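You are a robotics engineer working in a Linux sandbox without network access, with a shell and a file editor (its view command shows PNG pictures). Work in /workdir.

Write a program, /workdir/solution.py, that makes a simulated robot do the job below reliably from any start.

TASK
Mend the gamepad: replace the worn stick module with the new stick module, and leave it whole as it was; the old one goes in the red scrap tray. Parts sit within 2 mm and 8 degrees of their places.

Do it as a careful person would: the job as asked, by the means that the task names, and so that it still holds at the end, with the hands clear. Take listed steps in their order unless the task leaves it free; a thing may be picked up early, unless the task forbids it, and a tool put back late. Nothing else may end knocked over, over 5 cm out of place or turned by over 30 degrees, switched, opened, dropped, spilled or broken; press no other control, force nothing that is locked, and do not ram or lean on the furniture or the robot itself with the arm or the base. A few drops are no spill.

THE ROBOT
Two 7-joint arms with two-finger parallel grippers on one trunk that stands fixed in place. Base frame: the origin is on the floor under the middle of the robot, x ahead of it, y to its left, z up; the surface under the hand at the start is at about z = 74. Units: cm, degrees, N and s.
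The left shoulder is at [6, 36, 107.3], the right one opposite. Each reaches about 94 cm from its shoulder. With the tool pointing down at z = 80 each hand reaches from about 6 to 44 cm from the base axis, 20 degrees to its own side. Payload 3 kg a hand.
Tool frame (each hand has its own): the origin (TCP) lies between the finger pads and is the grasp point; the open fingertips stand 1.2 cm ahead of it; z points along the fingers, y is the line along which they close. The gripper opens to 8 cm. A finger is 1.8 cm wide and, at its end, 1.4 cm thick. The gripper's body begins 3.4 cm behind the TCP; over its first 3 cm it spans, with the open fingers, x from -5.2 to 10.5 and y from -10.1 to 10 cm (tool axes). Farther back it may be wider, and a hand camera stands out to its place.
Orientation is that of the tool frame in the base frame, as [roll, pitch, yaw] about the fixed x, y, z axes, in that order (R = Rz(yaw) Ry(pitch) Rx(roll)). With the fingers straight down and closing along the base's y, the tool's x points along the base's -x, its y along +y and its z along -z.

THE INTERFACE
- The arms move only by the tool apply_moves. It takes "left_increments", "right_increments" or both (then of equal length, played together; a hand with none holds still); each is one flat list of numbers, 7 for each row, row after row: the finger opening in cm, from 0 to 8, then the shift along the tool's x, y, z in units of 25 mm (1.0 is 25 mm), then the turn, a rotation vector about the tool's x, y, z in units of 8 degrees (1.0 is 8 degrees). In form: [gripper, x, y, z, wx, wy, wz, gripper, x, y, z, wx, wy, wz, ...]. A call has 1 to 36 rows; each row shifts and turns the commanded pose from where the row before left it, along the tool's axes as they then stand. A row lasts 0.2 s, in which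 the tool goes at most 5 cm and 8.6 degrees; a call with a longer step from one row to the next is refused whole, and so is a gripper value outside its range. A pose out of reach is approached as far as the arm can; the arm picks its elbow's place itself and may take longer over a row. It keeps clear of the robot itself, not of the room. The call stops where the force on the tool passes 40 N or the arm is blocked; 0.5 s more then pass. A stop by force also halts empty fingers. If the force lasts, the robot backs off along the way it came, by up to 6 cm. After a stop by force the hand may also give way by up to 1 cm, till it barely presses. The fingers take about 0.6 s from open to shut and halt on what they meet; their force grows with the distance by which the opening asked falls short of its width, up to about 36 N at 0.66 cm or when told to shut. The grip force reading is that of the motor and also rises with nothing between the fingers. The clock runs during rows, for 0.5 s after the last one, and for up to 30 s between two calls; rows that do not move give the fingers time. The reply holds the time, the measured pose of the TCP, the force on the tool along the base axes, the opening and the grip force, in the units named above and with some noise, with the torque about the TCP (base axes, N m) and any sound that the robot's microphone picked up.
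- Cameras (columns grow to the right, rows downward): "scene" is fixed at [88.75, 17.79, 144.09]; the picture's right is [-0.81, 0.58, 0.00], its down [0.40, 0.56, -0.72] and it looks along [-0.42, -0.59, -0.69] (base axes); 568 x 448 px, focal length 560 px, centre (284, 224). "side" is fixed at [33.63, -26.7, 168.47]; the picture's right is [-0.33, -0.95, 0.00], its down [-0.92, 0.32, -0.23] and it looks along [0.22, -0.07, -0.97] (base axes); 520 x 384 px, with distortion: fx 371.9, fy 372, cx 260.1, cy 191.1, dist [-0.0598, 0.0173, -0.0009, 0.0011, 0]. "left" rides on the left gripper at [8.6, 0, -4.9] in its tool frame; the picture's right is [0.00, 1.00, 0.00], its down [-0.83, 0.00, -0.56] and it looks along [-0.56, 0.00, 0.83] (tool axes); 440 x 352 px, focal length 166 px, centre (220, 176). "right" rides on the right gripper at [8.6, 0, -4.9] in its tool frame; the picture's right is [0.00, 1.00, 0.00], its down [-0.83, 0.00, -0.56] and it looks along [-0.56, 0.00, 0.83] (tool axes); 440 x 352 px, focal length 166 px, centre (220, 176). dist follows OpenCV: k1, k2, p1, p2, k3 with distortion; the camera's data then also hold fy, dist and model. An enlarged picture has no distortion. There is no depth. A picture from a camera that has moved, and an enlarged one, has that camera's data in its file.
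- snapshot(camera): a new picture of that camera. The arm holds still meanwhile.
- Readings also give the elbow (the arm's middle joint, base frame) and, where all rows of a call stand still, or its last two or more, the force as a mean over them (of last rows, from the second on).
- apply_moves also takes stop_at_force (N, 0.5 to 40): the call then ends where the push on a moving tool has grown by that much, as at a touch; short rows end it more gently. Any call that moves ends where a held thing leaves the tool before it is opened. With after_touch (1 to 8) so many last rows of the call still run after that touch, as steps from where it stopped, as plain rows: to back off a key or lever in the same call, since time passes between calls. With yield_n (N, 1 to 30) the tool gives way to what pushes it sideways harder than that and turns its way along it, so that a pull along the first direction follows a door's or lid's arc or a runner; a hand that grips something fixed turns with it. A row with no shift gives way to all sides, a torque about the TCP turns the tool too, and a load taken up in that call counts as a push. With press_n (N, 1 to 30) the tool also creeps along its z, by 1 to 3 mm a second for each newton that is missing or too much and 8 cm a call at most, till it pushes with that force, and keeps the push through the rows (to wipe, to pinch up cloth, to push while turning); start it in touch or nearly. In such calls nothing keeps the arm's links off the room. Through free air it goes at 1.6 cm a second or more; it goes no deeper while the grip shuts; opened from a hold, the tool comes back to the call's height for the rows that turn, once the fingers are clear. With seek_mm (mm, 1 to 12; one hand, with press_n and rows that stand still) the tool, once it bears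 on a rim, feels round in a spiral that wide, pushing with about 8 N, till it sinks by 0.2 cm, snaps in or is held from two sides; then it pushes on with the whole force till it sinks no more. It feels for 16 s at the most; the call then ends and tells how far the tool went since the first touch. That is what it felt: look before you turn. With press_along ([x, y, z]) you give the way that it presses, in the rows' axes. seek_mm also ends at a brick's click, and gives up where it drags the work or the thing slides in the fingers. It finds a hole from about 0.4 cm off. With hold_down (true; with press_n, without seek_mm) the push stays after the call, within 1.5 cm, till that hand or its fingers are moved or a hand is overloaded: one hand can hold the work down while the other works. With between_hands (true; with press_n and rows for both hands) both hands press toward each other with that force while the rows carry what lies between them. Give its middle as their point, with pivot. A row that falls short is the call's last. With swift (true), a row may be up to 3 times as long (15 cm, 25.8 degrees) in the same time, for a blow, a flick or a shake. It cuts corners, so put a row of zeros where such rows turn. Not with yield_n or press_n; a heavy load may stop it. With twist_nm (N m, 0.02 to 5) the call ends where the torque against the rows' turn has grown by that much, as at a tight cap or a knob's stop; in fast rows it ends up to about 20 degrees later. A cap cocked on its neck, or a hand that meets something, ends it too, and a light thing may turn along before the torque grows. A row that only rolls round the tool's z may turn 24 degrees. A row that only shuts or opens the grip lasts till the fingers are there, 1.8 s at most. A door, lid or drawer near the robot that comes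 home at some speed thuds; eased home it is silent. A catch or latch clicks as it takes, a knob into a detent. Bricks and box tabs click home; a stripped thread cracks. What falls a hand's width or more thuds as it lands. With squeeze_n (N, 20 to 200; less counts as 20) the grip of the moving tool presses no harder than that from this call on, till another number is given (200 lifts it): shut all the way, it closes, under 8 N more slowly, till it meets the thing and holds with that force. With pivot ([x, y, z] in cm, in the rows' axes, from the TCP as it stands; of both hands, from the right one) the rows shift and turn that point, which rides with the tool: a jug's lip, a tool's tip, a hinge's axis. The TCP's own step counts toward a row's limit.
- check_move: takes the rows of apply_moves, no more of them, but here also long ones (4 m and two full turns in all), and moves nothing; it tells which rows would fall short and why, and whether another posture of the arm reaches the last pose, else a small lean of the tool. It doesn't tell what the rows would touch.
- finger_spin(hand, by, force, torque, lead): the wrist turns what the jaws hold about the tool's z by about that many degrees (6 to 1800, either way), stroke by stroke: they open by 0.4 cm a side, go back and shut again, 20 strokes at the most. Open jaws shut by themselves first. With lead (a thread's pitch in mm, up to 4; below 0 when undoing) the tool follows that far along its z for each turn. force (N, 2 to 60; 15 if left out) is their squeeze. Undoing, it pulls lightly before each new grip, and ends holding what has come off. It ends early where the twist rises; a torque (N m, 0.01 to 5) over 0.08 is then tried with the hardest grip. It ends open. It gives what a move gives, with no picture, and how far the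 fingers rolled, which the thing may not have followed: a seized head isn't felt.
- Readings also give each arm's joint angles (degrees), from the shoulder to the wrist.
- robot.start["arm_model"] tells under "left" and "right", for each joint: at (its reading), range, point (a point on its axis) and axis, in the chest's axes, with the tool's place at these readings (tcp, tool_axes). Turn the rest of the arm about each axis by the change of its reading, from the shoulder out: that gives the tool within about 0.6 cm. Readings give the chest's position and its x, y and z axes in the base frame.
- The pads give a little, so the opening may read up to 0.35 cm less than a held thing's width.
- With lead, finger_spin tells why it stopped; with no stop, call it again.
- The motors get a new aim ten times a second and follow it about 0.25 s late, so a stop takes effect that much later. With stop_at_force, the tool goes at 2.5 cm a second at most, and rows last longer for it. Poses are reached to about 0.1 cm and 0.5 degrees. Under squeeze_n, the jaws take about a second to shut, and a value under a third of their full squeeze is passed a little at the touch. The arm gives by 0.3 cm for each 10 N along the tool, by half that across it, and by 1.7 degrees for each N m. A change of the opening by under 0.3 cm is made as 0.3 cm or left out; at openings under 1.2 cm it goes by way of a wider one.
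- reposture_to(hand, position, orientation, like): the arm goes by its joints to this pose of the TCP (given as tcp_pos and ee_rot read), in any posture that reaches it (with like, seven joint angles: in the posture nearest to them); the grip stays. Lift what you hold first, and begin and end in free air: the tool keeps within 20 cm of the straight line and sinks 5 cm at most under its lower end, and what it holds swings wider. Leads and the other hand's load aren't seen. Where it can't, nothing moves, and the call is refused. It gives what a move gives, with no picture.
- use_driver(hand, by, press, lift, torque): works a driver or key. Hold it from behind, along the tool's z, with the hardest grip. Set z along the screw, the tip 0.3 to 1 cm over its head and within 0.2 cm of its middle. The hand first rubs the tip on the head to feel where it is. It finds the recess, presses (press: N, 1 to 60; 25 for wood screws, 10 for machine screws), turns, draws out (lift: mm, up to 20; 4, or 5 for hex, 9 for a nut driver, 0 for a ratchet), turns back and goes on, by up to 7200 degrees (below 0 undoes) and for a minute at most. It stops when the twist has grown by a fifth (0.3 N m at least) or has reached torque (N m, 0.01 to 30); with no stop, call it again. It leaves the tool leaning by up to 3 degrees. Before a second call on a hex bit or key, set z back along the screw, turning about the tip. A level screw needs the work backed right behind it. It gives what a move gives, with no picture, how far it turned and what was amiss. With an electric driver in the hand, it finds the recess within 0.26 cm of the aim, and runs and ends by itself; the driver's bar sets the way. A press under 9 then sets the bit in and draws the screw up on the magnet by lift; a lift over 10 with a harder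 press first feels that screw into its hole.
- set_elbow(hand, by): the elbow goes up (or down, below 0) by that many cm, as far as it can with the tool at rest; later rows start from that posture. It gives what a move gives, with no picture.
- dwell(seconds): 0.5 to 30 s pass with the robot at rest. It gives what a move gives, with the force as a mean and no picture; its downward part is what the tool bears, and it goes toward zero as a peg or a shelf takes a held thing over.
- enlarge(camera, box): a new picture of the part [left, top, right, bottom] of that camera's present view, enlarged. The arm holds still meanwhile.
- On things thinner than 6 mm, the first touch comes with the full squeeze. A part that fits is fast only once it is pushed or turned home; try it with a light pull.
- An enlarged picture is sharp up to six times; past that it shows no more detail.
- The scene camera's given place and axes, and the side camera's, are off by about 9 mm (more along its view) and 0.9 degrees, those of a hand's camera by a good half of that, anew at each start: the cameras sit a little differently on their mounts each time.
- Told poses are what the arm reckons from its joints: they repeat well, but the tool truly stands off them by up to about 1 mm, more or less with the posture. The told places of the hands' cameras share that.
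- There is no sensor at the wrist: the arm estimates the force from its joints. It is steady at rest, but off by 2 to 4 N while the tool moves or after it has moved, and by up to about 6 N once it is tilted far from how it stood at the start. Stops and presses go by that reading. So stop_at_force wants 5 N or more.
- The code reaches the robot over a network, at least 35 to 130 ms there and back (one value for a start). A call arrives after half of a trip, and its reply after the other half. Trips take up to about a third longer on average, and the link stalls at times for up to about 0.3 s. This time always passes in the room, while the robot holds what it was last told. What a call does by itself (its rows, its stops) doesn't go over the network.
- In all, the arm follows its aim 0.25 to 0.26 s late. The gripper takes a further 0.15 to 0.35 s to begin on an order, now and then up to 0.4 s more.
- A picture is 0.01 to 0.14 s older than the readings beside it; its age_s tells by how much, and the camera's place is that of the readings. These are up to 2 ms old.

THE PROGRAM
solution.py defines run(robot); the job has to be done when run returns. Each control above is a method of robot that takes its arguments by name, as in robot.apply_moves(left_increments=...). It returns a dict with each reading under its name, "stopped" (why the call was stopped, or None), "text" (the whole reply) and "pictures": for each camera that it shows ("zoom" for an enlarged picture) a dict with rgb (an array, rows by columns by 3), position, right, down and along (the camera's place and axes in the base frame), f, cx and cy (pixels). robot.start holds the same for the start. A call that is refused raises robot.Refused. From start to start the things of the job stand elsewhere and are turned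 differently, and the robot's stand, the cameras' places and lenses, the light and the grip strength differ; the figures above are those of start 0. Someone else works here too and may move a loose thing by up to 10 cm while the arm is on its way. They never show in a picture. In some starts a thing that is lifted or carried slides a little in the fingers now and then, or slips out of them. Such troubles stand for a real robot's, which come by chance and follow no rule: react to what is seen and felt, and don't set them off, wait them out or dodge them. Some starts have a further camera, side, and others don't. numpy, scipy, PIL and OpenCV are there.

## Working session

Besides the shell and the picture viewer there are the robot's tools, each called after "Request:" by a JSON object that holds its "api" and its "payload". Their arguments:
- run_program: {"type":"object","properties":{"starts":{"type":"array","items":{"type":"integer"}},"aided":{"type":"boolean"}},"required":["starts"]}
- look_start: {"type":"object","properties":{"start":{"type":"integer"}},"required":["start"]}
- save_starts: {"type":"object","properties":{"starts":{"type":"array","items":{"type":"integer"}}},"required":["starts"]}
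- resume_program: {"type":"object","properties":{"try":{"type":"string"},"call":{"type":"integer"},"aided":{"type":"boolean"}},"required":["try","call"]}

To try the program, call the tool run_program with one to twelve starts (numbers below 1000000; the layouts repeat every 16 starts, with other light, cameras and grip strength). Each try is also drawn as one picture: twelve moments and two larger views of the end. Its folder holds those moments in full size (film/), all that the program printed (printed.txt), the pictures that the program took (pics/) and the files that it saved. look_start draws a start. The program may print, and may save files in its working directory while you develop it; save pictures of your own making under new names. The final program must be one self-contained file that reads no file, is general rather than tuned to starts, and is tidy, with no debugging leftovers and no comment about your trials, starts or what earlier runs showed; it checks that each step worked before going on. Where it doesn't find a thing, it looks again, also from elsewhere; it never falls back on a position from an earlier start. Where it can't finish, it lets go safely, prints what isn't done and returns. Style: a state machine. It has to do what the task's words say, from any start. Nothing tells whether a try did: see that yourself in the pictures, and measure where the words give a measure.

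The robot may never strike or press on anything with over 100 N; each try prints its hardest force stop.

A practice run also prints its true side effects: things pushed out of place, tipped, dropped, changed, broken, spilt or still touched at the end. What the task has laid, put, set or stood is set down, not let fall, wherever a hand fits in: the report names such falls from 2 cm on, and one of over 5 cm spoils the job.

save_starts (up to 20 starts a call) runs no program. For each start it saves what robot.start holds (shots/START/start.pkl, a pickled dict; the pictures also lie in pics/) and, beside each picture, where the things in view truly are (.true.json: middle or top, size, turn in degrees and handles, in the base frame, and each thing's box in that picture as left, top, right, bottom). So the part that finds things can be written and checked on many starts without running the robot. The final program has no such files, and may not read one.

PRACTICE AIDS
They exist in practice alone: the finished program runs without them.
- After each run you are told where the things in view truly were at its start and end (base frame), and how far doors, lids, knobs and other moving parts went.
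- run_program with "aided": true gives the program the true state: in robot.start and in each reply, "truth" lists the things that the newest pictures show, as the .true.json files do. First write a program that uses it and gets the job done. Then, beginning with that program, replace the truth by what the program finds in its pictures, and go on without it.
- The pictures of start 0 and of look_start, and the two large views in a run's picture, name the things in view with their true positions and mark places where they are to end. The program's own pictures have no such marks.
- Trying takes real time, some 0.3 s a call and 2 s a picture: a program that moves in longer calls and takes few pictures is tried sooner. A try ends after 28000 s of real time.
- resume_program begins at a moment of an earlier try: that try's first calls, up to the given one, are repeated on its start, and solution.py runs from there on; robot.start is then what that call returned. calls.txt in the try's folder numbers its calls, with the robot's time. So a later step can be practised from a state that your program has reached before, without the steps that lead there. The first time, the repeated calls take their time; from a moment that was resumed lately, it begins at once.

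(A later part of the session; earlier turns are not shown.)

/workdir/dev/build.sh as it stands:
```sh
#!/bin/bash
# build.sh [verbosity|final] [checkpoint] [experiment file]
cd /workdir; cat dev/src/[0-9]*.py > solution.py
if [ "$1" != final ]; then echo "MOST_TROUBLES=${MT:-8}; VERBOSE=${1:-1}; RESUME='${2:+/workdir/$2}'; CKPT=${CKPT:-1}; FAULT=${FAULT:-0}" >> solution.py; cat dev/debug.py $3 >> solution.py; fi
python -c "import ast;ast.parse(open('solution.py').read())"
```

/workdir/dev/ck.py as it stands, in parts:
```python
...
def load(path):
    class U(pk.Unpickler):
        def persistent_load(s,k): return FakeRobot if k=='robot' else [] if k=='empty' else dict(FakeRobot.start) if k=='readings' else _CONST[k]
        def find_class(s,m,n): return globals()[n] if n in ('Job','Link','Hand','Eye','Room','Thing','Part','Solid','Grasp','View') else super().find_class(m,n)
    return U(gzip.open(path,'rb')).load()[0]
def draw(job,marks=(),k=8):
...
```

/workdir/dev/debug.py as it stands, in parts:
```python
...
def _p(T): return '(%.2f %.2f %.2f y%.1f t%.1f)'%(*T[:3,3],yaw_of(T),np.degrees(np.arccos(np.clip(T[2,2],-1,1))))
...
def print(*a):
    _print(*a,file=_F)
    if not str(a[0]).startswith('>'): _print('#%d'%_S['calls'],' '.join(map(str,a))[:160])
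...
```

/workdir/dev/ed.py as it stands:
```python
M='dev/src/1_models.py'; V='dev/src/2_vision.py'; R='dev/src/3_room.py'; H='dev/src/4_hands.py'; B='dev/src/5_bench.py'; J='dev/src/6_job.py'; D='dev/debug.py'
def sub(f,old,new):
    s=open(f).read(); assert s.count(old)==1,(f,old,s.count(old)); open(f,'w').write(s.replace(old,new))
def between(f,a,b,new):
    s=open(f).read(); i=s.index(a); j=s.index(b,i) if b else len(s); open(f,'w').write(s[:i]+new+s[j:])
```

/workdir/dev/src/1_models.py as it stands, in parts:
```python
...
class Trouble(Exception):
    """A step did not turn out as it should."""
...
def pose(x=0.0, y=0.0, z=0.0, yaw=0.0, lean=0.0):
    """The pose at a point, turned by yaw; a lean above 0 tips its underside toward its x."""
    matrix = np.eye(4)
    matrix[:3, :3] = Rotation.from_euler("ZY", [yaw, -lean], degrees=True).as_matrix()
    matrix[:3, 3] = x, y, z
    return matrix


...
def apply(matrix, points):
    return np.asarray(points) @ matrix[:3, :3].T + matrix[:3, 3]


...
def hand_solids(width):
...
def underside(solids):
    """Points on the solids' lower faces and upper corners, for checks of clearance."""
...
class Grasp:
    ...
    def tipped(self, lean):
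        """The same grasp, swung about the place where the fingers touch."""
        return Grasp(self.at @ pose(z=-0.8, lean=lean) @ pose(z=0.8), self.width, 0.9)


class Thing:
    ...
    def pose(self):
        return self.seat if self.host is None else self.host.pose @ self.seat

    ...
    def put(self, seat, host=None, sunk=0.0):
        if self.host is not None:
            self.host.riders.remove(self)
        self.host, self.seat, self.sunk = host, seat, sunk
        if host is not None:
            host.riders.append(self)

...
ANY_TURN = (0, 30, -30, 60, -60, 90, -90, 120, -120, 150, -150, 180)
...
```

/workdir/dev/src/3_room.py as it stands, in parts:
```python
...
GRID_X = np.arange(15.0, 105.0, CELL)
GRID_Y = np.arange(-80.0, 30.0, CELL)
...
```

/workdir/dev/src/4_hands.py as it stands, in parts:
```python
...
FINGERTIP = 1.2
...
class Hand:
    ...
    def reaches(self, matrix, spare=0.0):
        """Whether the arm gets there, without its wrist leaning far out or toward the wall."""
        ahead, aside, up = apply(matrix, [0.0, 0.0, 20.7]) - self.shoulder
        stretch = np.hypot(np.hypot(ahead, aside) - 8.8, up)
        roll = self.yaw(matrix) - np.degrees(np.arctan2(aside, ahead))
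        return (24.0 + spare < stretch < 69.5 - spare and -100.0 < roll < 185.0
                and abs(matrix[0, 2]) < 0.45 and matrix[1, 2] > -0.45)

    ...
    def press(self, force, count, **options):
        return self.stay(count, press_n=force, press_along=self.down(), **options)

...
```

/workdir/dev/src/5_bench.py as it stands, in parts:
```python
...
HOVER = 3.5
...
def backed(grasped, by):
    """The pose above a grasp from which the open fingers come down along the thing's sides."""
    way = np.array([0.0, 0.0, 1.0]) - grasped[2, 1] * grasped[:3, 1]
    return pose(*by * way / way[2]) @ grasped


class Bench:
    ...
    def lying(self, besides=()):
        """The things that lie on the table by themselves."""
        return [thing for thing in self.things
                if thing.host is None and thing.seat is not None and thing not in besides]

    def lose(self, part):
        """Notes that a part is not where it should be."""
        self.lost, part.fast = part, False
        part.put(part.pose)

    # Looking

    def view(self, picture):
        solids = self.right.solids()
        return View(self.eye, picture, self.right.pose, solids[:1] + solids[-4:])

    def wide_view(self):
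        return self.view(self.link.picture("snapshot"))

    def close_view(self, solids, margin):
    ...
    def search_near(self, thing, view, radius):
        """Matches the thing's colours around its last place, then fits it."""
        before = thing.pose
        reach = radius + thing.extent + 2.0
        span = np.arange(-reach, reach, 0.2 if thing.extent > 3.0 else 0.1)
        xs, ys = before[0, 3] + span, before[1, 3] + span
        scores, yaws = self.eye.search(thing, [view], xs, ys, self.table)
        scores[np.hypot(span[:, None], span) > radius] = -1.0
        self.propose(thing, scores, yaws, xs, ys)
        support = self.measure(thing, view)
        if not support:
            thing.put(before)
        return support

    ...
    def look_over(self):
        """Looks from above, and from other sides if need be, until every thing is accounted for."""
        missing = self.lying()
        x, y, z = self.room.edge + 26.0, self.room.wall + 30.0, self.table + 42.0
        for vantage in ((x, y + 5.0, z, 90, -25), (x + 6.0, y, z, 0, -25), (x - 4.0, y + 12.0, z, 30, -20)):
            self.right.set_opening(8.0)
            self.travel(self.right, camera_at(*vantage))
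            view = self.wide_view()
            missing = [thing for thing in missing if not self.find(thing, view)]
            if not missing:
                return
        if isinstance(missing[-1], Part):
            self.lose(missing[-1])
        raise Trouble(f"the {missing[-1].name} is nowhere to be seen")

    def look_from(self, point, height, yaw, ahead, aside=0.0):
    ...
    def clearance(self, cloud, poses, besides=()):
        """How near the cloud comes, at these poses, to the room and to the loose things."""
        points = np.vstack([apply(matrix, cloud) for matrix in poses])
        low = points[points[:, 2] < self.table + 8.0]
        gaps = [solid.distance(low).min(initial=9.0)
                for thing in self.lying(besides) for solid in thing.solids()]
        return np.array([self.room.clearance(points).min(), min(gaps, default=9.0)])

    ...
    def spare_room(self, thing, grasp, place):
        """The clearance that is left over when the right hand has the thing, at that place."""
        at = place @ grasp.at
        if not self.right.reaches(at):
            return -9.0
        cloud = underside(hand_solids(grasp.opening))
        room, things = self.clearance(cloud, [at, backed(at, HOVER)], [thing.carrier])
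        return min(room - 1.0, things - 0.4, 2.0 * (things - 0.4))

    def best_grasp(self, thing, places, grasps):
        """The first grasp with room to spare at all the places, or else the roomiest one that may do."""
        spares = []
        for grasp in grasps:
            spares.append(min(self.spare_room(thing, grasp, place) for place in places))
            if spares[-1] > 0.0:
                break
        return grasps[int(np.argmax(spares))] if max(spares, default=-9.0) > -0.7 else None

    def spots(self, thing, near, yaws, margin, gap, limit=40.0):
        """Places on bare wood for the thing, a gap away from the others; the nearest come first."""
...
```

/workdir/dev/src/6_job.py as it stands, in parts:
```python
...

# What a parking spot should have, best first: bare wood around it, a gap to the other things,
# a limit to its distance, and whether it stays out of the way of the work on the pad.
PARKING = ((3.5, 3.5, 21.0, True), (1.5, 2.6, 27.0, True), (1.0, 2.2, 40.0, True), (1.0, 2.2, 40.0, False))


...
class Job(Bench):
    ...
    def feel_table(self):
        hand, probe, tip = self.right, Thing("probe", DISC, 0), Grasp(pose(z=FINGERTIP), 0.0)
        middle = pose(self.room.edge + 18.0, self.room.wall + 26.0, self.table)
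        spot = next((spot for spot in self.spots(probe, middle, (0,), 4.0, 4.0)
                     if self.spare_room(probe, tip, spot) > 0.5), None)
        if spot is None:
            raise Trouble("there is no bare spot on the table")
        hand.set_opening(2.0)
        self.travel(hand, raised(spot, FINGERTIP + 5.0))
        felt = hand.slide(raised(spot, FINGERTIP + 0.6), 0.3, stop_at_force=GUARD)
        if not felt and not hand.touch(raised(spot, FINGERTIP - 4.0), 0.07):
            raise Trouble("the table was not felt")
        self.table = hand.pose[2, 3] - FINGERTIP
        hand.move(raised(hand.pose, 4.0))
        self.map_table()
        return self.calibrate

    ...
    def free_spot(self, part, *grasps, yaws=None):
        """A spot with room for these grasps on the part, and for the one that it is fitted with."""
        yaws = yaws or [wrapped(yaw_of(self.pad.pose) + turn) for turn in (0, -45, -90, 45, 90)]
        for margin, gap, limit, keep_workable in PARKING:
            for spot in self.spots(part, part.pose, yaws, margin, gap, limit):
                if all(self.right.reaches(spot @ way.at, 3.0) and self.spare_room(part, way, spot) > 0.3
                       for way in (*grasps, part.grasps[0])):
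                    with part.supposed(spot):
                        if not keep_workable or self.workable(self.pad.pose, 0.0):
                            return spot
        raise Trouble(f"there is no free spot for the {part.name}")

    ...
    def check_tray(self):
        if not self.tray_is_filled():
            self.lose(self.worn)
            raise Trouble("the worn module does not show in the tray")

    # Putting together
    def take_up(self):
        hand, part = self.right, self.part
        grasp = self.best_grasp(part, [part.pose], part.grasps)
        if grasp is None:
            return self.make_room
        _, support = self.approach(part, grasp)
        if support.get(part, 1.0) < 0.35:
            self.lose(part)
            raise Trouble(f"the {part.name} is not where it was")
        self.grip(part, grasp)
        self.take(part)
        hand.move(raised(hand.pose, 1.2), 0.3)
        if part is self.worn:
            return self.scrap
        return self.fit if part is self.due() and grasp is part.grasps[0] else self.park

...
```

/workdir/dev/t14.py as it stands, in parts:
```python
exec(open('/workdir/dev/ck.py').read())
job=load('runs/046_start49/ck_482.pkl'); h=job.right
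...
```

```bash
cd /workdir; grep -v "^   f.*fit\|HAND" runs/069_start73/log.txt | sed -n '/FAULT/,$p' | cut -c1-230 | head -90
```

```text
FAULT new module (55.54 -28.67 75.28 y-91.6 t0.1) pad (51.04 -41.14 74.03 y-92.0 t0.0)
fit: the new module has slipped
LOST new module (55.53 -28.65 76.97 y-91.6 t0.0) pad (51.04 -41.14 74.03 y-92.0 t0.0)
> recover new module #397 t593 elb 21
> choose new module #400 t599 elb 21
> seek new module #400 t599 elb 21
   blobs [ 55.1  -29.47  74.85]
   blobs [ 55.21 -29.45  74.8 ]
   f47 LOCATE new module [[ 55.21 -29.45  74.8 ]] (55.53 -28.68 74.06 y-1.7 t0.6) 0.95 T[-0.  -0.  -0.1] y-91.0 t0 cpu 2
> choose new module #434 t644 elb 21
> take_up new module #441 t654 elb 21
> fit new module #459 t680 elb 21
FAULT new module (45.77 -36.44 76.98 y-48.4 t0.3) pad (51.02 -41.16 74.03 y-91.6 t0.0)
fit: the new module has slipped
LOST new module (45.80 -36.49 77.12 y-91.8 t0.1) pad (51.02 -41.16 74.03 y-91.6 t0.0)
> recover new module #464 t690 elb 21
> choose new module #468 t698 elb 21
> seek new module #468 t698 elb 21
   blobs [ 44.54 -41.93  75.66]
   blobs [ 44.45 -41.89  75.67]
   f63 LOCATE new module [[ 44.45 -41.89  75.67]] (44.96 -41.45 75.02 y50.9 t88.6) 0.87 T[ 0.   0.  -0.1] y-68.0 t90 cpu 2
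> rescue new module #502 t744 elb 21
> make_room new module #502 t744 elb 21
> take_up left cap #502 t744 elb 21
   GRIP [  -4   10   -2  163    2    7 -127] left cap hand (41.38 -40.63 75.83 y118.0 t0.0) rel (0.00 0.00 1.80 y-150.0 t0.0) w 1.78 spare 0.13
> park left cap #512 t762 elb 21
   #520 r [36.95, -49.61, 75.86] [179.8, -0.8, -61.8] F [-2.4, 0.0, 0.5] w 1.77 E [ 22 -43 135]  {} stopped in row 11 (right hand): TOUCH
> choose left cap #524 t776 elb 21
> seek left cap #524 t776 elb 21
   blobs [ 44.54 -41.89  75.68]
   blobs [ 44.52 -41.87  75.53]
   f81 LOCATE new module [[ 44.52 -41.87  75.53]] (44.99 -41.46 75.00 y50.1 t89.3) 0.86 T[ 0.  0. -0.] y-68.0 t90 cpu 2
> rescue left cap #563 t829 elb 21
> make_room left cap #563 t829 elb 21
> move_pad left cap #563 t829 elb 21
   GRIP [ 12  14  -8 155  10  12  10] gamepad hand (45.68 -34.87 75.83 y-16.0 t0.0) rel (-6.05 -5.60 1.80 y76.0 t0.0) w 3.4 spare 0.83
   #583 r [47.15, -34.99, 75.86] [-180.0, 0.1, 163.8] F [-3.6, -1.5, -1.5] w 3.4 E [ 25 -34 134]  {} stopped in row 11 (right hand): TOUCH
> choose left cap #587 t866 elb 21
> seek left cap #587 t866 elb 21
   blobs [ 44.55 -41.92  75.64]
   blobs [ 44.51 -41.84  75.53]
   f98 LOCATE new module [[ 44.51 -41.84  75.53]] (44.98 -41.44 75.00 y50.1 t88.7) 0.91 T[ 0.  0. -0.] y-68.0 t90 cpu 2
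> rescue left cap #623 t916 elb 21
   GRIP [ -12   11   -3  154   93   31 -155] new module hand (43.14 -43.61 76.68 y50.1 t33.7) rel (1.63 -0.02 2.88 y-0.0 t55.0) w 0.55 spare -0.19
rescue: the fingers did not close on the new module
> recover left cap #636 t940 elb 21
> choose left cap #639 t946 elb 21
> seek left cap #639 t946 elb 21
   blobs [ 44.58 -41.82  75.69]
   blobs [ 44.56 -41.78  75.54]
   f113 LOCATE new module [[ 44.56 -41.78  75.54]] (45.02 -41.36 75.01 y50.1 t89.3) 0.89 T[-0.  0. -0.] y-131.0 t90 cpu 2
> rescue left cap #683 t1002 elb 21
   GRIP [ -10   11   -6  154   90   33 -152] new module hand (43.19 -43.54 76.79 y50.1 t34.4) rel (1.75 0.01 2.87 y-0.0 t55.0) w 0.55 spare -0.11
rescue: the fingers did not close on the new module
> recover left cap #699 t1028 elb 21
> choose left cap #702 t1034 elb 21
> seek left cap #702 t1034 elb 21
   blobs [ 44.59 -41.79  75.63]
   blobs [ 44.55 -41.77  75.54]
   f128 LOCATE new module [[ 44.55 -41.77  75.54]] (45.02 -41.36 75.01 y49.9 t89.2) 0.87 T[-0.  0. -0.] y-131.0 t90 cpu 2
> rescue left cap #745 t1090 elb 21
   GRIP [ -2  13  -3 157  30   9 -84] new module hand (44.11 -42.44 75.83 y49.9 t4.2) rel (0.80 0.00 1.42 y-0.0 t85.0) w 1.9 spare -0.13
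   #767 r [41.02, -32.01, 75.84] [179.7, 4.9, -60.0] F [-2.2, -2.6, 1.6] w 1.94 E [ 23 -33 135]  {} stopped in row 15 (right hand): TOUCH
> seek left cap #769 t1132 elb 21
   blobs [ 40.6  -31.33  75.66]
   blobs [ 40.57 -31.22  75.45]
   f143 LOCATE new module [[ 40.57 -31.22  75.45]] (40.32 -30.77 75.00 y119.3 t89.7) 0.99 T[-0. -0. -0.] y-61.0 t90 cpu 2
> rescue left cap #812 t1188 elb 21
   GRIP [   5   14   -6  150   44   41 -161] new module hand (41.17 -32.29 75.82 y119.3 t29.7) rel (0.81 -0.00 1.75 y-0.0 t60.0) w 1.9 spare 0.41
rescue: there is no free spot for the new module
> recover left cap #825 t1212 elb 21
> park left cap #827 t1218 elb 21
park: there is no free spot for the new module
> recover left cap #829 t1220 elb 21
> park left cap #831 t1226 elb 21
park: there is no free spot for the new module
> recover left cap #833 t1228 elb 21
> park left cap #835 t1234 elb 21
park: there is no free spot for the new module
> recover left cap #837 t1235 elb 21
> park left cap #839 t1242 elb 21
park: there is no free spot for the new module
> recover left cap #841 t1243 elb 21
> park left cap #843 t1250 elb 21
park: there is no free spot for the new module
> recover left cap #845 t1251 elb 21
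> park left cap #847 t1258 elb 21
park: there is no free spot for the new module
> withdraw left cap #849 t1259 elb 21
   #850 r [41.13, -32.32, 76.38] [-179.8, -0.3, -60.9] F [-2.0, -0.5, 1.9] w 1.94 E [ 23 -31 135]  {} stopped in row 24 (right hand): TOUCH
```

```bash
cd /workdir; head -30 runs/069_start69/log.txt | cut -c1-220; for s in 66 67 68 70 71 72 73 74 75; do sed -n '/> feel_table/,/> calibrate/p' runs/069_start$s/log.txt | cut -c1-200 | grep '#[0-9]* r'; done; ls runs/069_start73/ck_8*
```

```text
> survey  #3 t5 elb 99
> feel_table  #13 t16 elb 99
   #20 r [56.91, -35.56, 75.48] [-179.8, 0.1, -179.6] F [1.0, 0.2, 2.7] w 1.98 E [ 29 -34 130]  {} stopped in row 9 (right hand): TOUCH
> calibrate  #21 t32 elb 24
   f1 fit gamepad (70.80 -42.51 74.28 y-117.2 t0.0) d [0.09 0.2  0.  ] [0.  0.  2.8] right 1.00 facep 1.00 gamep 0.94 direc 1.00 left  1.00 all 0.99 T[-0.2  0.3  0.8] y-117.0 t0 [ 0.01 -0.01  0.02  0.14 -0.38 -0.25]
   f2 fit gamepad (70.69 -42.22 74.28 y-117.2 t0.0) d [-0.2  -0.23  0.  ] [0. 0. 0.] right 1.00 facep 1.00 gamep 0.94 direc 1.00 left  1.00 all 0.99 T[-0.1  0.   0.8] y-117.0 t0 [ 0.22 -0.07 -0.07  0.2  -0.22 -0.22]
   f3 fit gamepad (70.73 -42.26 74.28 y-116.8 t0.0) d [0.01 0.05 0.  ] [0.  0.  0.3] right 1.00 facep 1.00 gamep 0.94 direc 0.98 left  1.00 all 0.99 T[-0.1  0.1  0.8] y-117.0 t0 [ 0.01 -0.21 -0.12 -0.04  0.19 -0.41]
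   f4 fit gamepad (70.71 -42.24 74.28 y-117.0 t0.0) d [-0.01 -0.02  0.  ] [ 0.   0.  -0.2] right 1.00 facep 0.99 gamep 0.94 direc 0.97 left  0.99 all 0.98 T[-0.1  0.   0.8] y-117.0 t0 [-0.16 -0.02 -0.08  0.27  0.43 -0.04
   f5 fit gamepad (70.71 -42.26 74.28 y-117.0 t0.0) d [0.02 0.   0.  ] [ 0.  0. -0.] right 1.00 facep 1.00 gamep 0.93 direc 0.99 left  0.98 all 0.98 T[-0.1  0.1  0.8] y-117.0 t0 [ 0.01 -0.02 -0.05  0.35  0.14 -0.22]
   f6 fit gamepad (70.70 -42.28 74.28 y-116.9 t0.0) d [0.02 0.   0.  ] [0.  0.  0.1] right 0.96 facep 0.95 gamep 0.86 direc 0.92 left  0.92 all 0.93 T[-0.1  0.1  0.8] y-117.0 t0 [ 0.02 -0.04 -0.04  0.35  0.17 -0.31]
> choose  #51 t68 elb 21
> move_pad right cap #59 t80 elb 21
   f7 fit gamepad (70.72 -42.28 74.28 y-116.9 t0.0) d [-0.    0.02  0.  ] [ 0.  0. -0.] right 1.00 facep 0.96 gamep 0.66 direc 1.00 left  1.00 all 0.93 T[-0.1  0.1  0.8] y-117.0 t0 
   #78 r [51.27, -39.26, 76.45] [179.8, -0.2, -92.0] F [-0.5, 2.2, -0.8] w 6.6 E [ 26 -37 133]  {} stopped in row 11 (right hand): TOUCH
   f8 fit gamepad (51.26 -39.28 74.28 y-91.9 t0.0) d [0.01 0.04 0.  ] [0.  0.  0.2] right 0.98 facep 0.89 gamep 0.60 direc 0.33 left  0.85 all 0.82 T[-0.1  0.   0.8] y-92.0 t0 
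> choose right cap #82 t112 elb 21
> take_off right cap #89 t121 elb 21
   f9 fit gamepad (51.28 -39.34 74.28 y-92.2 t0.0) d [0.06 0.02 0.  ] [ 0.   0.  -0.3] right 0.90 facep 0.95 gamep 0.58 direc 0.48 left  0.93 all 0.85 T[-0.1  0.1  0.8] y-92.0 t0 
   #106 r [50.3, -41.2, 79.74] [179.8, 0.2, -92.4] F [0.0, 0.5, -1.2] w 1.74 E [ 23 -37 135]  {} heard: pop
> park right cap #109 t149 elb 21
   f10 HAND right cap (50.30 -41.24 79.26 y-92.2 t0.2) d [ 0.04  0.02 -0.  ] [ 0.1 -0.2  0. ] right 1.00 all 1.00 T[-0.1  0.1 -0.2] y-92.0 t0 
   f11 fit right cap (45.84 -26.24 74.28 y-92.0 t0.0) d [0.02 0.03 0.  ] [0. 0. 0.] right 1.00 all 1.00 T[-0.1  0.1 -0.2] y-92.0 t0 
> choose right cap #122 t167 elb 21
> take_off left cap #129 t176 elb 21
   f12 fit gamepad (51.32 -39.28 74.28 y-92.0 t0.0) d [-0.07  0.04  0.  ] [0.  0.  0.2] direc 0.48 facep 0.90 left  0.85 gamep 0.97 all 0.88 T[-0.1  0.   0.8] y-92.0 t0 
   #147 r [50.43, -37.33, 79.72] [-179.9, -0.3, -92.0] F [0.6, 1.2, 1.1] w 1.74 E [ 23 -36 135]  {} heard: pop
> park left cap #149 t203 elb 21
   f13 HAND left cap (50.45 -37.44 79.29 y-92.0 t0.6) d [ 0.11 -0.04 -0.  ] [-0.1 -0.6 -0. ] left  1.00 all 1.00 T[-0.   0.1 -0.2] y-92.0 t0 
   #155 r [48.95, -19.36, 76.07] [-179.6, 0.1, -92.1] F [0.2, -0.7, 1.3] w 1.74 E [ 25 -27 132]  {} stopped in row 11 (right hand): TOUCH
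   f14 fit left cap (48.96 -19.48 74.28 y-92.1 t0.0) d [ 0.02 -0.    0.  ] [0. 0. 0.] left  1.00 all 1.00 T[-0.2  0.1 -0.2] y-92.0 t0 
   #23 r [45.97, -27.88, 75.24] [-180.0, 0.1, -180.0] F [1.1, 2.3, 0.4] w 2.03 E [ 25 -31 133]  {} stopped in row 14 (right hand): TOUCH
   #21 r [56.27, -32.54, 75.11] [-180.0, -0.1, 179.8] F [-0.1, -1.3, -0.1] w 2.04 E [ 29 -32 130]  {} stopped in row 14 (right hand): TOUCH
   #23 r [39.25, -25.98, 75.23] [-179.8, -0.2, -179.9] F [0.2, -0.8, 3.1] w 1.98 E [ 23 -31 134]  {} stopped in row 12 (right hand): TOUCH
   #23 r [38.2, -27.97, 75.24] [-180.0, -0.1, 179.9] F [-1.7, 0.7, -0.2] w 2.05 E [ 23 -32 135]  {} stopped in row 11 (right hand): TOUCH
   #24 r [45.23, -37.91, 75.2] [179.9, -0.1, 179.9] F [0.8, 1.6, 1.1] w 2.04 E [ 25 -36 134]  {} stopped in row 13 (right hand): TOUCH
   #21 r [56.21, -19.94, 75.19] [-179.8, 0.0, -179.9] F [-0.8, -0.5, -0.8] w 1.95 E [ 28 -28 130]  {} stopped in row 14 (right hand): TOUCH
   #23 r [40.64, -38.47, 75.23] [179.8, -0.1, 179.8] F [-2.1, 0.2, 1.8] w 2.04 E [ 24 -37 134]  {} stopped in row 14 (right hand): TOUCH
   #20 r [60.49, -32.52, 75.31] [-180.0, 0.1, 179.8] F [-0.9, -0.3, 0.9] w 1.99 E [ 30 -33 129]  {} stopped in row 12 (right hand): TOUCH
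   #21 r [49.5, -26.52, 75.25] [-179.7, 0.0, -179.9] F [-0.2, 0.7, 0.9] w 2.02 E [ 26 -30 132]  {} stopped in row 14 (right hand): TOUCH
runs/069_start73/ck_812.pkl
runs/069_start73/ck_825.pkl
runs/069_start73/ck_827.pkl
runs/069_start73/ck_829.pkl
runs/069_start73/ck_831.pkl
runs/069_start73/ck_833.pkl
runs/069_start73/ck_835.pkl
runs/069_start73/ck_837.pkl
runs/069_start73/ck_839.pkl
runs/069_start73/ck_841.pkl
runs/069_start73/ck_843.pkl
runs/069_start73/ck_845.pkl
runs/069_start73/ck_847.pkl
runs/069_start73/ck_849.pkl
```

```bash
cd /workdir; cat > /tmp/a.py <<'E'
exec(open('/workdir/dev/ck.py').read())
j=load('runs/069_start73/ck_827.pkl')
part=j.new; print(part.host, _p(j.right.grasp.at), j.right.grasp.opening)
for t in j.lying(): print(t.name,_p(t.pose))
part.put(pose(41,-32,76))
g=j.right.grasp; again=part.grasps[0].tipped(-38)
marks=[]
for margin,gap,limit,kw in PARKING[2:3]:
    sp=j.spots(part,part.pose,[-60.,-48.],margin,gap,limit); print(len(sp))
    for s in sp:
        r=[j.right.reaches(s@w.at,3.0) for w in (g,again,part.grasps[0])]
        q=[j.spare_room(part,w,s) for w in (g,again,part.grasps[0])]
        marks.append((s[:3,3],(0,0,255) if not r[0] else (255,0,0) if q[0]<0.3 else (0,200,0)))
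        if q[0]>-0.5: print(_p(s),r,np.round(q,2))
cv2.imwrite('/tmp/o.png',draw(j,marks))
E
python /tmp/a.py | head -60
```

```text
<__main__.Hand object at 0x7f7a36768cd0> (-0.63 0.00 1.84 y180.0 t52.0) 2.8
gamepad (52.45 -41.20 74.03 y-92.0 t0.0)
holder (63.01 -28.62 74.03 y-97.9 t0.0)
scrap tray (48.26 -21.23 74.03 y-87.8 t0.0)
right cap (59.24 -50.40 74.03 y-91.9 t0.0)
left cap (36.95 -49.64 74.03 y-91.8 t0.0)
direction disc (59.42 -19.83 74.03 y-91.4 t0.0)
faceplate (35.26 -19.35 74.03 y-47.0 t0.0)
794
(41.00 -33.50 74.03 y-60.0 t0.0) [np.True_, np.True_, np.True_] [-0.49  0.74  0.65]
(39.50 -33.50 74.03 y-60.0 t0.0) [np.True_, np.False_, np.False_] [-0.49  0.88  1.45]
(38.00 -32.00 74.03 y-60.0 t0.0) [np.True_, np.False_, np.False_] [-0.27  0.88  3.2 ]
(38.00 -33.50 74.03 y-60.0 t0.0) [np.True_, np.False_, np.False_] [-0.17  0.89  2.54]
(39.50 -35.00 74.03 y-60.0 t0.0) [np.True_, np.False_, np.False_] [-0.12  1.02  0.77]
(38.00 -35.00 74.03 y-60.0 t0.0) [np.False_, np.False_, np.False_] [0.38 1.16 2.  ]
(36.50 -32.00 74.03 y-60.0 t0.0) [np.True_, np.False_, np.False_] [0.75 1.62 3.25]
(41.00 -36.50 74.03 y-60.0 t0.0) [np.True_, np.False_, np.True_] [ 0.18  0.16 -0.44]
(36.50 -33.50 74.03 y-60.0 t0.0) [np.False_, np.False_, np.False_] [1.19 1.66 3.4 ]
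(36.50 -30.50 74.03 y-60.0 t0.0) [np.True_, np.False_, np.False_] [0.28 1.09 2.01]
(39.50 -36.50 74.03 y-60.0 t0.0) [np.True_, np.False_, np.False_] [1.41 1.59 0.56]
(36.50 -35.00 74.03 y-60.0 t0.0) [np.False_, np.False_, np.False_] [ 1.63 -9.    2.96]
(38.00 -36.50 74.03 y-60.0 t0.0) [np.False_, np.False_, np.False_] [1.63 2.18 1.73]
(35.00 -32.00 74.03 y-60.0 t0.0) [np.False_, np.False_, np.False_] [ 0.59 -9.   -9.  ]
(41.00 -38.00 74.03 y-60.0 t0.0) [np.True_, np.False_, np.True_] [0.24 0.23 0.45]
(35.00 -33.50 74.03 y-60.0 t0.0) [np.False_, np.False_, np.False_] [ 0.81 -9.   -9.  ]
(35.00 -30.50 74.03 y-60.0 t0.0) [np.True_, np.False_, np.False_] [ 0.51  1.1  -9.  ]
(39.50 -38.00 74.03 y-60.0 t0.0) [np.False_, np.False_, np.False_] [1.6 1.5 0.9]
(36.50 -36.50 74.03 y-60.0 t0.0) [np.False_, np.False_, np.False_] [ 2.49 -9.    2.9 ]
(35.00 -35.00 74.03 y-60.0 t0.0) [np.False_, np.False_, np.False_] [ 1.59 -9.   -9.  ]
(35.00 -29.00 74.03 y-60.0 t0.0) [np.True_, np.False_, np.False_] [ 0.19  0.69 -9.  ]
(38.00 -38.00 74.03 y-60.0 t0.0) [np.False_, np.False_, np.False_] [ 2.94 -9.    2.02]
(33.50 -32.00 74.03 y-60.0 t0.0) [np.False_, np.False_, np.False_] [ 0.51 -9.   -9.  ]
(35.00 -36.50 74.03 y-60.0 t0.0) [np.False_, np.False_, np.False_] [ 2.78 -9.   -9.  ]
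(36.50 -38.00 74.03 y-60.0 t0.0) [np.False_, np.False_, np.False_] [ 3.5 -9.   2.9]
(41.00 -39.50 74.03 y-60.0 t0.0) [np.True_, np.False_, np.True_] [0.41 0.49 0.55]
(33.50 -33.50 74.03 y-60.0 t0.0) [np.False_, np.False_, np.False_] [ 0.75 -9.   -9.  ]
(33.50 -30.50 74.03 y-60.0 t0.0) [np.False_, np.False_, np.False_] [ 0.52 -9.   -9.  ]
(39.50 -39.50 74.03 y-60.0 t0.0) [np.False_, np.False_, np.False_] [1.33 1.58 1.53]
(33.50 -35.00 74.03 y-60.0 t0.0) [np.False_, np.False_, np.False_] [ 1.05 -9.   -9.  ]
(33.50 -29.00 74.03 y-60.0 t0.0) [np.True_, np.False_, np.False_] [ 0.52  0.91 -9.  ]
(38.00 -39.50 74.03 y-60.0 t0.0) [np.False_, np.False_, np.False_] [ 1.92 -9.    2.72]
(35.00 -38.00 74.03 y-60.0 t0.0) [np.False_, np.False_, np.False_] [ 3.98 -9.   -9.  ]
(33.50 -27.50 74.03 y-60.0 t0.0) [np.True_, np.False_, np.False_] [ 0.19  0.69 -9.  ]
(36.50 -39.50 74.03 y-60.0 t0.0) [np.False_, np.False_, np.False_] [ 2.5 -9.   2.9]
(32.00 -32.00 74.03 y-60.0 t0.0) [np.False_, np.False_, np.False_] [ 0.51 -9.   -9.  ]
(41.00 -41.00 74.03 y-60.0 t0.0) [np.False_, np.False_, np.True_] [-0.38  0.58  1.41]
(32.00 -33.50 74.03 y-60.0 t0.0) [np.False_, np.False_, np.False_] [ 0.75 -9.   -9.  ]
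(32.00 -30.50 74.03 y-60.0 t0.0) [np.False_, np.False_, np.False_] [ 0.51 -9.   -9.  ]
(39.50 -41.00 74.03 y-60.0 t0.0) [np.False_, np.False_, np.True_] [0.4  0.76 2.27]
(32.00 -29.00 74.03 y-60.0 t0.0) [np.False_, np.False_, np.False_] [ 0.75 -9.   -9.  ]
(38.00 -41.00 74.03 y-60.0 t0.0) [np.False_, np.False_, np.False_] [ 0.85 -9.    2.9 ]
(32.00 -27.50 74.03 y-60.0 t0.0) [np.True_, np.False_, np.False_] [ 0.58  0.96 -9.  ]
(36.50 -41.00 74.03 y-60.0 t0.0) [np.False_, np.False_, np.False_] [ 1.74 -9.    2.9 ]
(30.50 -32.00 74.03 y-60.0 t0.0) [np.False_, np.False_, np.False_] [ 0.75 -9.   -9.  ]
(30.50 -30.50 74.03 y-60.0 t0.0) [np.False_, np.False_, np.False_] [ 0.75 -9.   -9.  ]
(32.00 -26.00 74.03 y-60.0 t0.0) [np.True_, np.False_, np.False_] [ 0.19  0.69 -9.  ]
(30.50 -29.00 74.03 y-60.0 t0.0) [np.False_, np.False_, np.False_] [ 0.75 -9.   -9.  ]
(38.00 -42.50 74.03 y-60.0 t0.0) [np.False_, np.False_, np.False_] [ 0.15 -9.    2.9 ]
(30.50 -27.50 74.03 y-60.0 t0.0) [np.False_, np.False_, np.False_] [ 0.75 -9.   -9.  ]
(29.00 -30.50 74.03 y-60.0 t0.0) [np.False_, np.False_, np.False_] [ 0.75 -9.   -9.  ]Exception ignored on flushing sys.stdout:
BrokenPipeError: [Errno 32] Broken pipe
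```

View /tmp/o.png

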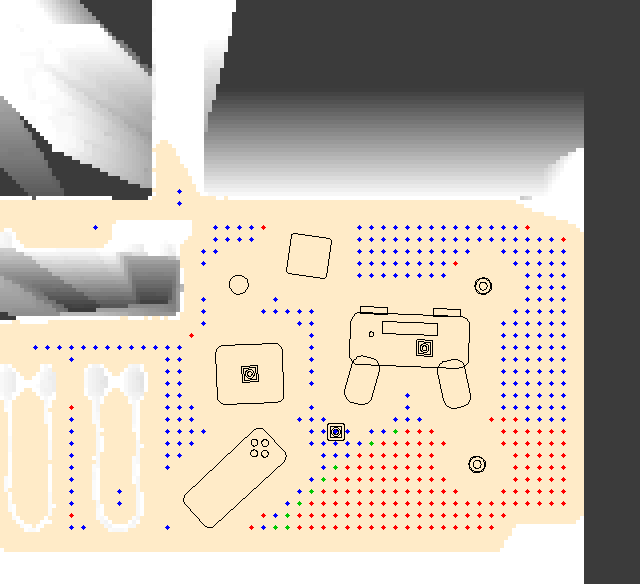

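```bash
cd /workdir; grep -v "^   f.*fit\|HAND" runs/069_start71/log.txt | sed -n '/FAULT/,$p' | cut -c1-200 | head -24; cat > /tmp/a.py <<'E'
exec(open('/workdir/dev/ck.py').read())
import glob
f=sorted(glob.glob('runs/069_start71/ck_*.pkl'))
print(f[8:16])
E
python /tmp/a.py
```

```text
FAULT left cap (57.75 -33.73 78.98 y-92.8 t0.6) pad (58.54 -35.69 74.00 y-92.8 t0.0)
park: the left cap has slipped
LOST left cap (66.71 -35.18 79.00 y-92.9 t0.3) pad (58.54 -35.69 74.00 y-92.8 t0.0)
> recover left cap #148 t210 elb 24
> choose left cap #151 t216 elb 24
> seek left cap #151 t216 elb 24
   blobs [ 77.33 -34.54  75.39] [ 81.89 -33.82  79.2 ]
   blobs [ 77.3  -34.55  75.29]
   f22 LOCATE left cap [[ 77.3  -34.55  75.29]] (77.39 -34.56 75.74 y-0.0 t178.3) 1.00 T[0. 0. 0.] y-89.0 t180 cpu 2
> rescue left cap #192 t271 elb 24
> make_room left cap #192 t271 elb 24
> drag left cap #192 t271 elb 24
drag: the hand has no room at the left cap
> recover left cap #192 t271 elb 24
> choose left cap #193 t290 elb 24
> seek left cap #193 t290 elb 24
   blobs [ 77.37 -34.55  75.53] [ 81.75 -33.81  79.14]
   blobs [ 77.29 -34.55  75.29]
   f31 LOCATE left cap [[ 77.29 -34.55  75.29]] (77.37 -34.54 75.75 y0.0 t179.3) 0.99 T[0. 0. 0.] y-89.0 t180 cpu 2
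> rescue left cap #234 t342 elb 24
> make_room left cap #234 t342 elb 24
> drag left cap #234 t342 elb 24
drag: the hand has no room at the left cap
> recover left cap #234 t342 elb 24
['runs/069_start71/ck_144.pkl', 'runs/069_start71/ck_148.pkl', 'runs/069_start71/ck_151.pkl', 'runs/069_start71/ck_192.pkl', 'runs/069_start71/ck_193.pkl', 'runs/069_start71/ck_234.pkl', 'runs/069_start71/ck_235.pkl', 'runs/069_start71/ck_276.pkl']
```

```bash
cd /workdir; cat > /tmp/a.py <<'E'
exec(open('/workdir/dev/ck.py').read())
j=load('runs/069_start71/ck_192.pkl')
part=j.lost; print(_p(part.pose))
x,y,z=(part.pose@part.middle)[:3,3]
for lean in (0,10,20,30,40):
  row=[]
  for turn in ANY_TURN:
    at=pose(x,y,z+0.15,turn,lean)@pose(z=FINGERTIP)
    cloud=underside(hand_solids(0.4))
    row.append('%d:%s%.1f'%(turn,'' if j.right.reaches(at) else 'X',j.clearance(cloud,[at,backed(at,HOVER)],[part])[0]))
  print(lean,row)
for t in (0,30): 
  for lean in (20,30,40,50):
    at=pose(x,y,z+0.15,t,lean)@pose(z=FINGERTIP); w=apply(at,[0,0,20.7]); print(t,lean,w,at[:3,2])
print(j.room.height[np.searchsorted(GRID_X,np.arange(72,90.)),np.searchsorted(GRID_Y,y)])
cv2.imwrite('/tmp/o.png',draw(j))
E
python /tmp/a.py | head -60; ls runs/069_start71/film | head -3; ls runs/069_start71/*locate*
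```

```text
(77.39 -34.56 75.74 y-0.0 t178.3)
0 ['0:-0.3', '30:-0.3', '-30:-0.3', '60:-0.3', '-60:-0.3', '90:-0.3', '-90:-0.3', '120:-0.3', '-120:X-0.3', '150:-0.3', '-150:X-0.3', '180:-0.2']
10 ['0:-0.2', '30:-0.2', '-30:-0.2', '60:-0.3', '-60:-0.3', '90:-0.3', '-90:-0.3', '120:-0.3', '-120:X-0.3', '150:-0.3', '-150:X-0.3', '180:-0.2']
20 ['0:0.1', '30:-0.3', '-30:-0.3', '60:-0.3', '-60:-0.2', '90:-0.3', '-90:-0.3', '120:-0.3', '-120:X-0.3', '150:X-0.3', '-150:X-0.3', '180:X-0.3']
30 ['0:X0.3', '30:-0.2', '-30:-0.1', '60:-0.3', '-60:-0.3', '90:X-0.3', '-90:-0.3', '120:X-0.3', '-120:X-0.3', '150:X-0.3', '-150:X-0.3', '180:X-0.3']
40 ['0:X0.4', '30:X-0.2', '-30:X0.0', '60:X-0.3', '-60:-0.3', '90:X-0.2', '-90:X-0.3', '120:X-0.3', '-120:X-0.3', '150:X-0.3', '-150:X-0.3', '180:X-0.3']
0 20 [ 69.89 -34.54  95.62] [-0.34  0.    0.94]
0 30 [ 66.43 -34.54  94.01] [-0.5   0.    0.87]
0 40 [ 63.3  -34.54  91.82] [-0.64  0.    0.77]
0 50 [ 60.6  -34.54  89.12] [-0.77  0.    0.64]
30 20 [ 70.89 -38.28  95.62] [-0.3  -0.17  0.94]
30 30 [ 67.89 -40.01  94.01] [-0.43 -0.25  0.87]
30 40 [ 65.19 -41.57  91.82] [-0.56 -0.32  0.77]
30 50 [ 62.85 -42.92  89.12] [-0.66 -0.38  0.64]
[ 0.    0.    0.    0.    0.    0.    0.    2.01  4.06  6.11  8.16 10.21 12.26 14.31 16.36 18.41 20.47 22.52]
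00_0s.png
01_35s.png
02_73s.png
runs/069_start71/f022_locate.jpg
runs/069_start71/f031_locate.jpg
runs/069_start71/f040_locate.jpg
runs/069_start71/f049_locate.jpg
runs/069_start71/f058_locate.jpg
runs/069_start71/f067_locate.jpg
runs/069_start71/f076_locate.jpg
runs/069_start71/f085_locate.jpg
runs/069_start71/f094_locate.jpg
runs/069_start71/f103_locate.jpg
```

```bash
cd /workdir; cat > /tmp/e.py <<'E'
exec(open('dev/ed.py').read())
sub(B,'''        if not support:
            raise Trouble(f"the {thing.name} is not where it was")
''','''        if not support:
            self.miss(thing, "is not where it was")
''')
sub(B,'''        if isinstance(missing[-1], Part):
            self.lose(missing[-1])
        raise Trouble(f"the {missing[-1].name} is nowhere to be seen")
''','''        self.miss(missing[-1], "is nowhere to be seen")
''')
sub(B,'''    # Looking
''','''    def miss(self, thing, complaint):
        if isinstance(thing, Part):
            self.lose(thing)
        raise Trouble(f"the {thing.name} {complaint}")

    # Looking
''')
sub(J,'''            self.lose(self.worn)
            raise Trouble("the worn module does not show in the tray")
''','''            self.miss(self.worn, "does not show in the tray")
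''')
sub(J,'''            self.lose(part)
            raise Trouble(f"the {part.name} is not where it was")
''','''            self.miss(part, "is not where it was")
''')
sub(J,'''# What a parking spot should have, best first: bare wood around it, a gap to the other things,
# a limit to its distance, and whether it stays out of the way of the work on the pad.
PARKING = ((3.5, 3.5, 21.0, True), (1.5, 2.6, 27.0, True), (1.0, 2.2, 40.0, True), (1.0, 2.2, 40.0, False))
''','''# What a parking spot should have, best first: bare wood around it, a gap to the other things, a
# limit to its distance, reach to spare, and whether it stays out of the way of the work on the pad.
PARKING = ((3.5, 3.5, 21.0, 3.0, True), (1.5, 2.6, 27.0, 3.0, True), (1.0, 2.2, 40.0, 3.0, True),
           (1.0, 2.2, 40.0, 0.0, True), (1.0, 1.5, 40.0, 0.0, False))
''')
sub(J,'''        for margin, gap, limit, keep_workable in PARKING:''','''        for margin, gap, limit, reach, keep_workable in PARKING:''')
sub(J,'''self.right.reaches(spot @ way.at, 3.0) and''','''self.right.reaches(spot @ way.at, reach) and''')
sub(B,'''min(room - 1.0, things - 0.4, 2.0 * (things - 0.4))''','''min(room - 1.0, things - 0.4, 2.7 * (things - 0.4))''')
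sub(B,'''max(spares, default=-9.0) > -0.7 else''','''max(spares, default=-9.0) > -0.95 else''')
sub(J,'''        self.table = hand.pose[2, 3] - FINGERTIP
''','''        hand.press(10.0, 6)
        self.table = hand.pose[2, 3] - FINGERTIP
''')
E
python /tmp/e.py; dev/build.sh 1 runs/069_start71/ck_192.pkl
```

```text
(no output)
```

Request:
{"api": "resume_program", "payload": {"try": "069_start71", "call": 192, "aided": true}}

```text
start 71: the program ran to its end; ended at 1125 s after 587 calls; force stops 0; side effects: none; picture: runs/070_start71/film.png
truly, at the start (base frame, cm): gamepad shell middle [60.2, -38.6, 75.9], turned -46.0 degrees; stick module middle [66.5, -18.1, 76.0], turned -96.0 degrees; faceplate middle [61.7, -37.2, 76.8], turned -46.0 degrees; thumb cap middle [59.7, -36.4, 78.1], turned -46.0 degrees; thumb cap middle [62.3, -39.2, 78.1], turned -46.0 degrees; direction disc middle [58.8, -33.3, 77.7], turned -46.0 degrees; red scrap tray top [57.4, -15.4, 74.4], turned 92.0 degrees; blue lead middle [46.2, -5.0, 74.3]; blue plug middle [57.4, -2.6, 74.6], turned -90.0 degrees; blue plug middle [57.5, -7.4, 74.6], turned -90.0 degrees; orange lead middle [46.2, 6.0, 74.3]; orange plug middle [57.4, 3.6, 74.5], turned -90.0 degrees; red scrap tray middle [57.4, -15.4, 75.0], turned -88.0 degrees; orange plug middle [57.4, 8.4, 74.5], turned -90.0 degrees; green plug middle [57.7, 14.6, 74.6], turned -90.0 degrees; green lead middle [46.2, 17.0, 74.3]
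truly, at the end (base frame, cm): gamepad shell middle [60.2, -38.7, 75.9], turned -47.0 degrees; stick module middle [59.7, -36.5, 76.8], turned -46.0 degrees; faceplate middle [61.6, -37.3, 76.8], turned -47.0 degrees; thumb cap middle [59.7, -36.5, 78.1], turned 136.0 degrees; thumb cap middle [62.3, -39.3, 78.1], turned -47.0 degrees; direction disc middle [58.8, -33.4, 77.7], turned -47.0 degrees; worn stick module middle [57.2, -15.4, 75.8], turned -154.0 degrees; red scrap tray top [57.4, -15.4, 74.4], turned 92.0 degrees; gamepad leaflet middle [87.6, -38.3, 87.3], turned -97.0 degrees; pink parts holder middle [66.5, -18.1, 74.5], turned -96.0 degrees; red scrap tray middle [57.4, -15.4, 75.0], turned -88.0 degrees; lens brush middle [47.0, 39.0, 78.4], turned -90.0 degrees; small spray bottle middle [54.0, 39.5, 79.3], turned -90.0 degrees; green lead middle [46.2, 17.0, 74.3]; blue plug middle [57.5, -7.4, 74.6], turned -90.0 degrees; blue plug middle [57.4, -2.6, 74.6], turned -90.0 degrees
end; elbow gap 24; cpu 42
```

```bash
cd /workdir; dev/build.sh 1 runs/069_start69/ck_478.pkl
```

```text
(no output)
```

Request:
{"api": "resume_program", "payload": {"try": "069_start69", "call": 478, "aided": true}}

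```text
start 69: the program ran to its end; ended at 1430 s after 553 calls; force stops 0; side effects: none; picture: runs/071_start69/film.png
truly, at the start (base frame, cm): gamepad shell middle [68.8, -41.3, 75.9], turned -117.0 degrees; stick module middle [77.6, -25.7, 76.0], turned -71.0 degrees; faceplate middle [70.6, -42.3, 76.8], turned -117.0 degrees; thumb cap middle [70.6, -40.1, 78.1], turned -117.0 degrees; thumb cap middle [68.9, -43.5, 78.1], turned -117.0 degrees; direction disc middle [73.3, -38.2, 77.7], turned -117.0 degrees; red scrap tray top [56.0, -24.2, 74.4], turned 54.0 degrees; blue lead middle [51.2, 0.0, 74.3]; blue plug middle [62.4, -2.4, 74.6], turned -90.0 degrees; red scrap tray middle [56.0, -24.2, 75.0], turned -126.0 degrees; blue plug middle [62.4, 2.4, 74.6], turned -90.0 degrees; orange lead middle [51.2, 11.0, 74.3]; orange plug middle [62.4, 8.6, 74.5], turned -90.0 degrees; orange plug middle [62.4, 13.4, 74.5], turned -90.0 degrees; green lead middle [51.2, 22.0, 74.3]; green plug middle [62.7, 19.6, 74.6], turned -90.0 degrees
truly, at the end (base frame, cm): gamepad shell middle [68.7, -40.7, 75.9], turned -117.0 degrees; stick module middle [70.6, -39.5, 76.8], turned 63.0 degrees; faceplate middle [70.5, -41.6, 76.8], turned -117.0 degrees; thumb cap middle [70.6, -39.5, 78.1], turned -117.0 degrees; thumb cap middle [68.8, -42.9, 78.1], turned -117.0 degrees; direction disc middle [73.2, -37.6, 77.7], turned -118.0 degrees; worn stick module middle [55.9, -24.2, 75.8], turned -91.0 degrees; red scrap tray top [56.0, -24.2, 74.4], turned 54.0 degrees; gamepad leaflet middle [95.2, -33.9, 87.3], turned -98.0 degrees; pink parts holder middle [77.6, -25.7, 74.5], turned -71.0 degrees; red scrap tray middle [56.0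, -24.2, 75.0], turned -126.0 degrees; lens brush middle [52.0, 44.0, 78.4], turned -90.0 degrees; green lead middle [51.2, 22.0, 74.3]; small spray bottle middle [59.0, 44.5, 79.3], turned -90.0 degrees; orange lead middle [51.2, 11.0, 74.3]
#505 take_up: the new module is not where it was
end; elbow gap 18; cpu 31
```

```bash
cd /workdir; dev/build.sh 1 runs/069_start73/ck_812.pkl
```

```text
(no output)
```

Request:
{"api": "resume_program", "payload": {"try": "069_start73", "call": 812, "aided": true}}

```text
start 73: the program ran to its end; ended at 1680 s after 341 calls; force stops 0; side effects: none; picture: runs/072_start73/film.png
truly, at the start (base frame, cm): gamepad shell middle [53.7, -44.4, 75.9], turned -80.0 degrees; stick module middle [63.0, -28.7, 76.0], turned -98.0 degrees; faceplate middle [55.6, -44.0, 76.8], turned -80.0 degrees; thumb cap middle [54.4, -42.3, 78.1], turned -80.0 degrees; thumb cap middle [55.1, -46.0, 78.1], turned -80.0 degrees; direction disc middle [55.4, -39.2, 77.7], turned -80.0 degrees; red scrap tray top [48.2, -21.3, 74.4], turned -87.0 degrees; wiring chart middle [79.4, 11.5, 92.8], turned -90.0 degrees; blue plug middle [47.4, -2.6, 74.6], turned -90.0 degrees; orange plug middle [47.4, 3.6, 74.5], turned -90.0 degrees; blue plug middle [47.5, -7.4, 74.6], turned -90.0 degrees; orange plug middle [47.4, 8.4, 74.5], turned -90.0 degrees; green plug middle [47.7, 14.6, 74.6], turned -90.0 degrees; green plug middle [47.7, 19.4, 74.6], turned -90.0 degrees; red scrap tray middle [48.2, -21.3, 75.0], turned 93.0 degrees; blue lead middle [36.2, -5.0, 74.3]
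truly, at the end (base frame, cm): gamepad shell middle [53.1, -45.2, 75.9], turned -81.0 degrees; stick module middle [53.9, -43.2, 76.8], turned 99.0 degrees; faceplate middle [55.0, -44.9, 76.8], turned -82.0 degrees; thumb cap middle [53.9, -43.2, 78.1], turned -82.0 degrees; thumb cap middle [54.4, -46.9, 78.1], turned -81.0 degrees; direction disc middle [54.9, -40.1, 77.7], turned -82.0 degrees; worn stick module middle [48.2, -21.1, 75.8], turned -123.0 degrees; red scrap tray top [48.2, -21.3, 74.4], turned -87.0 degrees; gamepad leaflet middle [79.5, -37.0, 87.3], turned -91.0 degrees; pink parts holder middle [63.0, -28.7, 74.5], turned -98.0 degrees; small spray bottle middle [44.0, 39.5, 79.3], turned -90.0 degrees; red scrap tray middle [48.2, -21.3, 75.0], turned 93.0 degrees; green lead middle [36.2, 17.0, 74.3]; green plug middle [47.7, 19.4, 74.6], turned -90.0 degrees; green plug middle [47.7, 14.6, 74.6], turned -90.0 degrees; orange lead middle [36.2, 6.0, 74.3]
end; elbow gap 21; cpu 20
```

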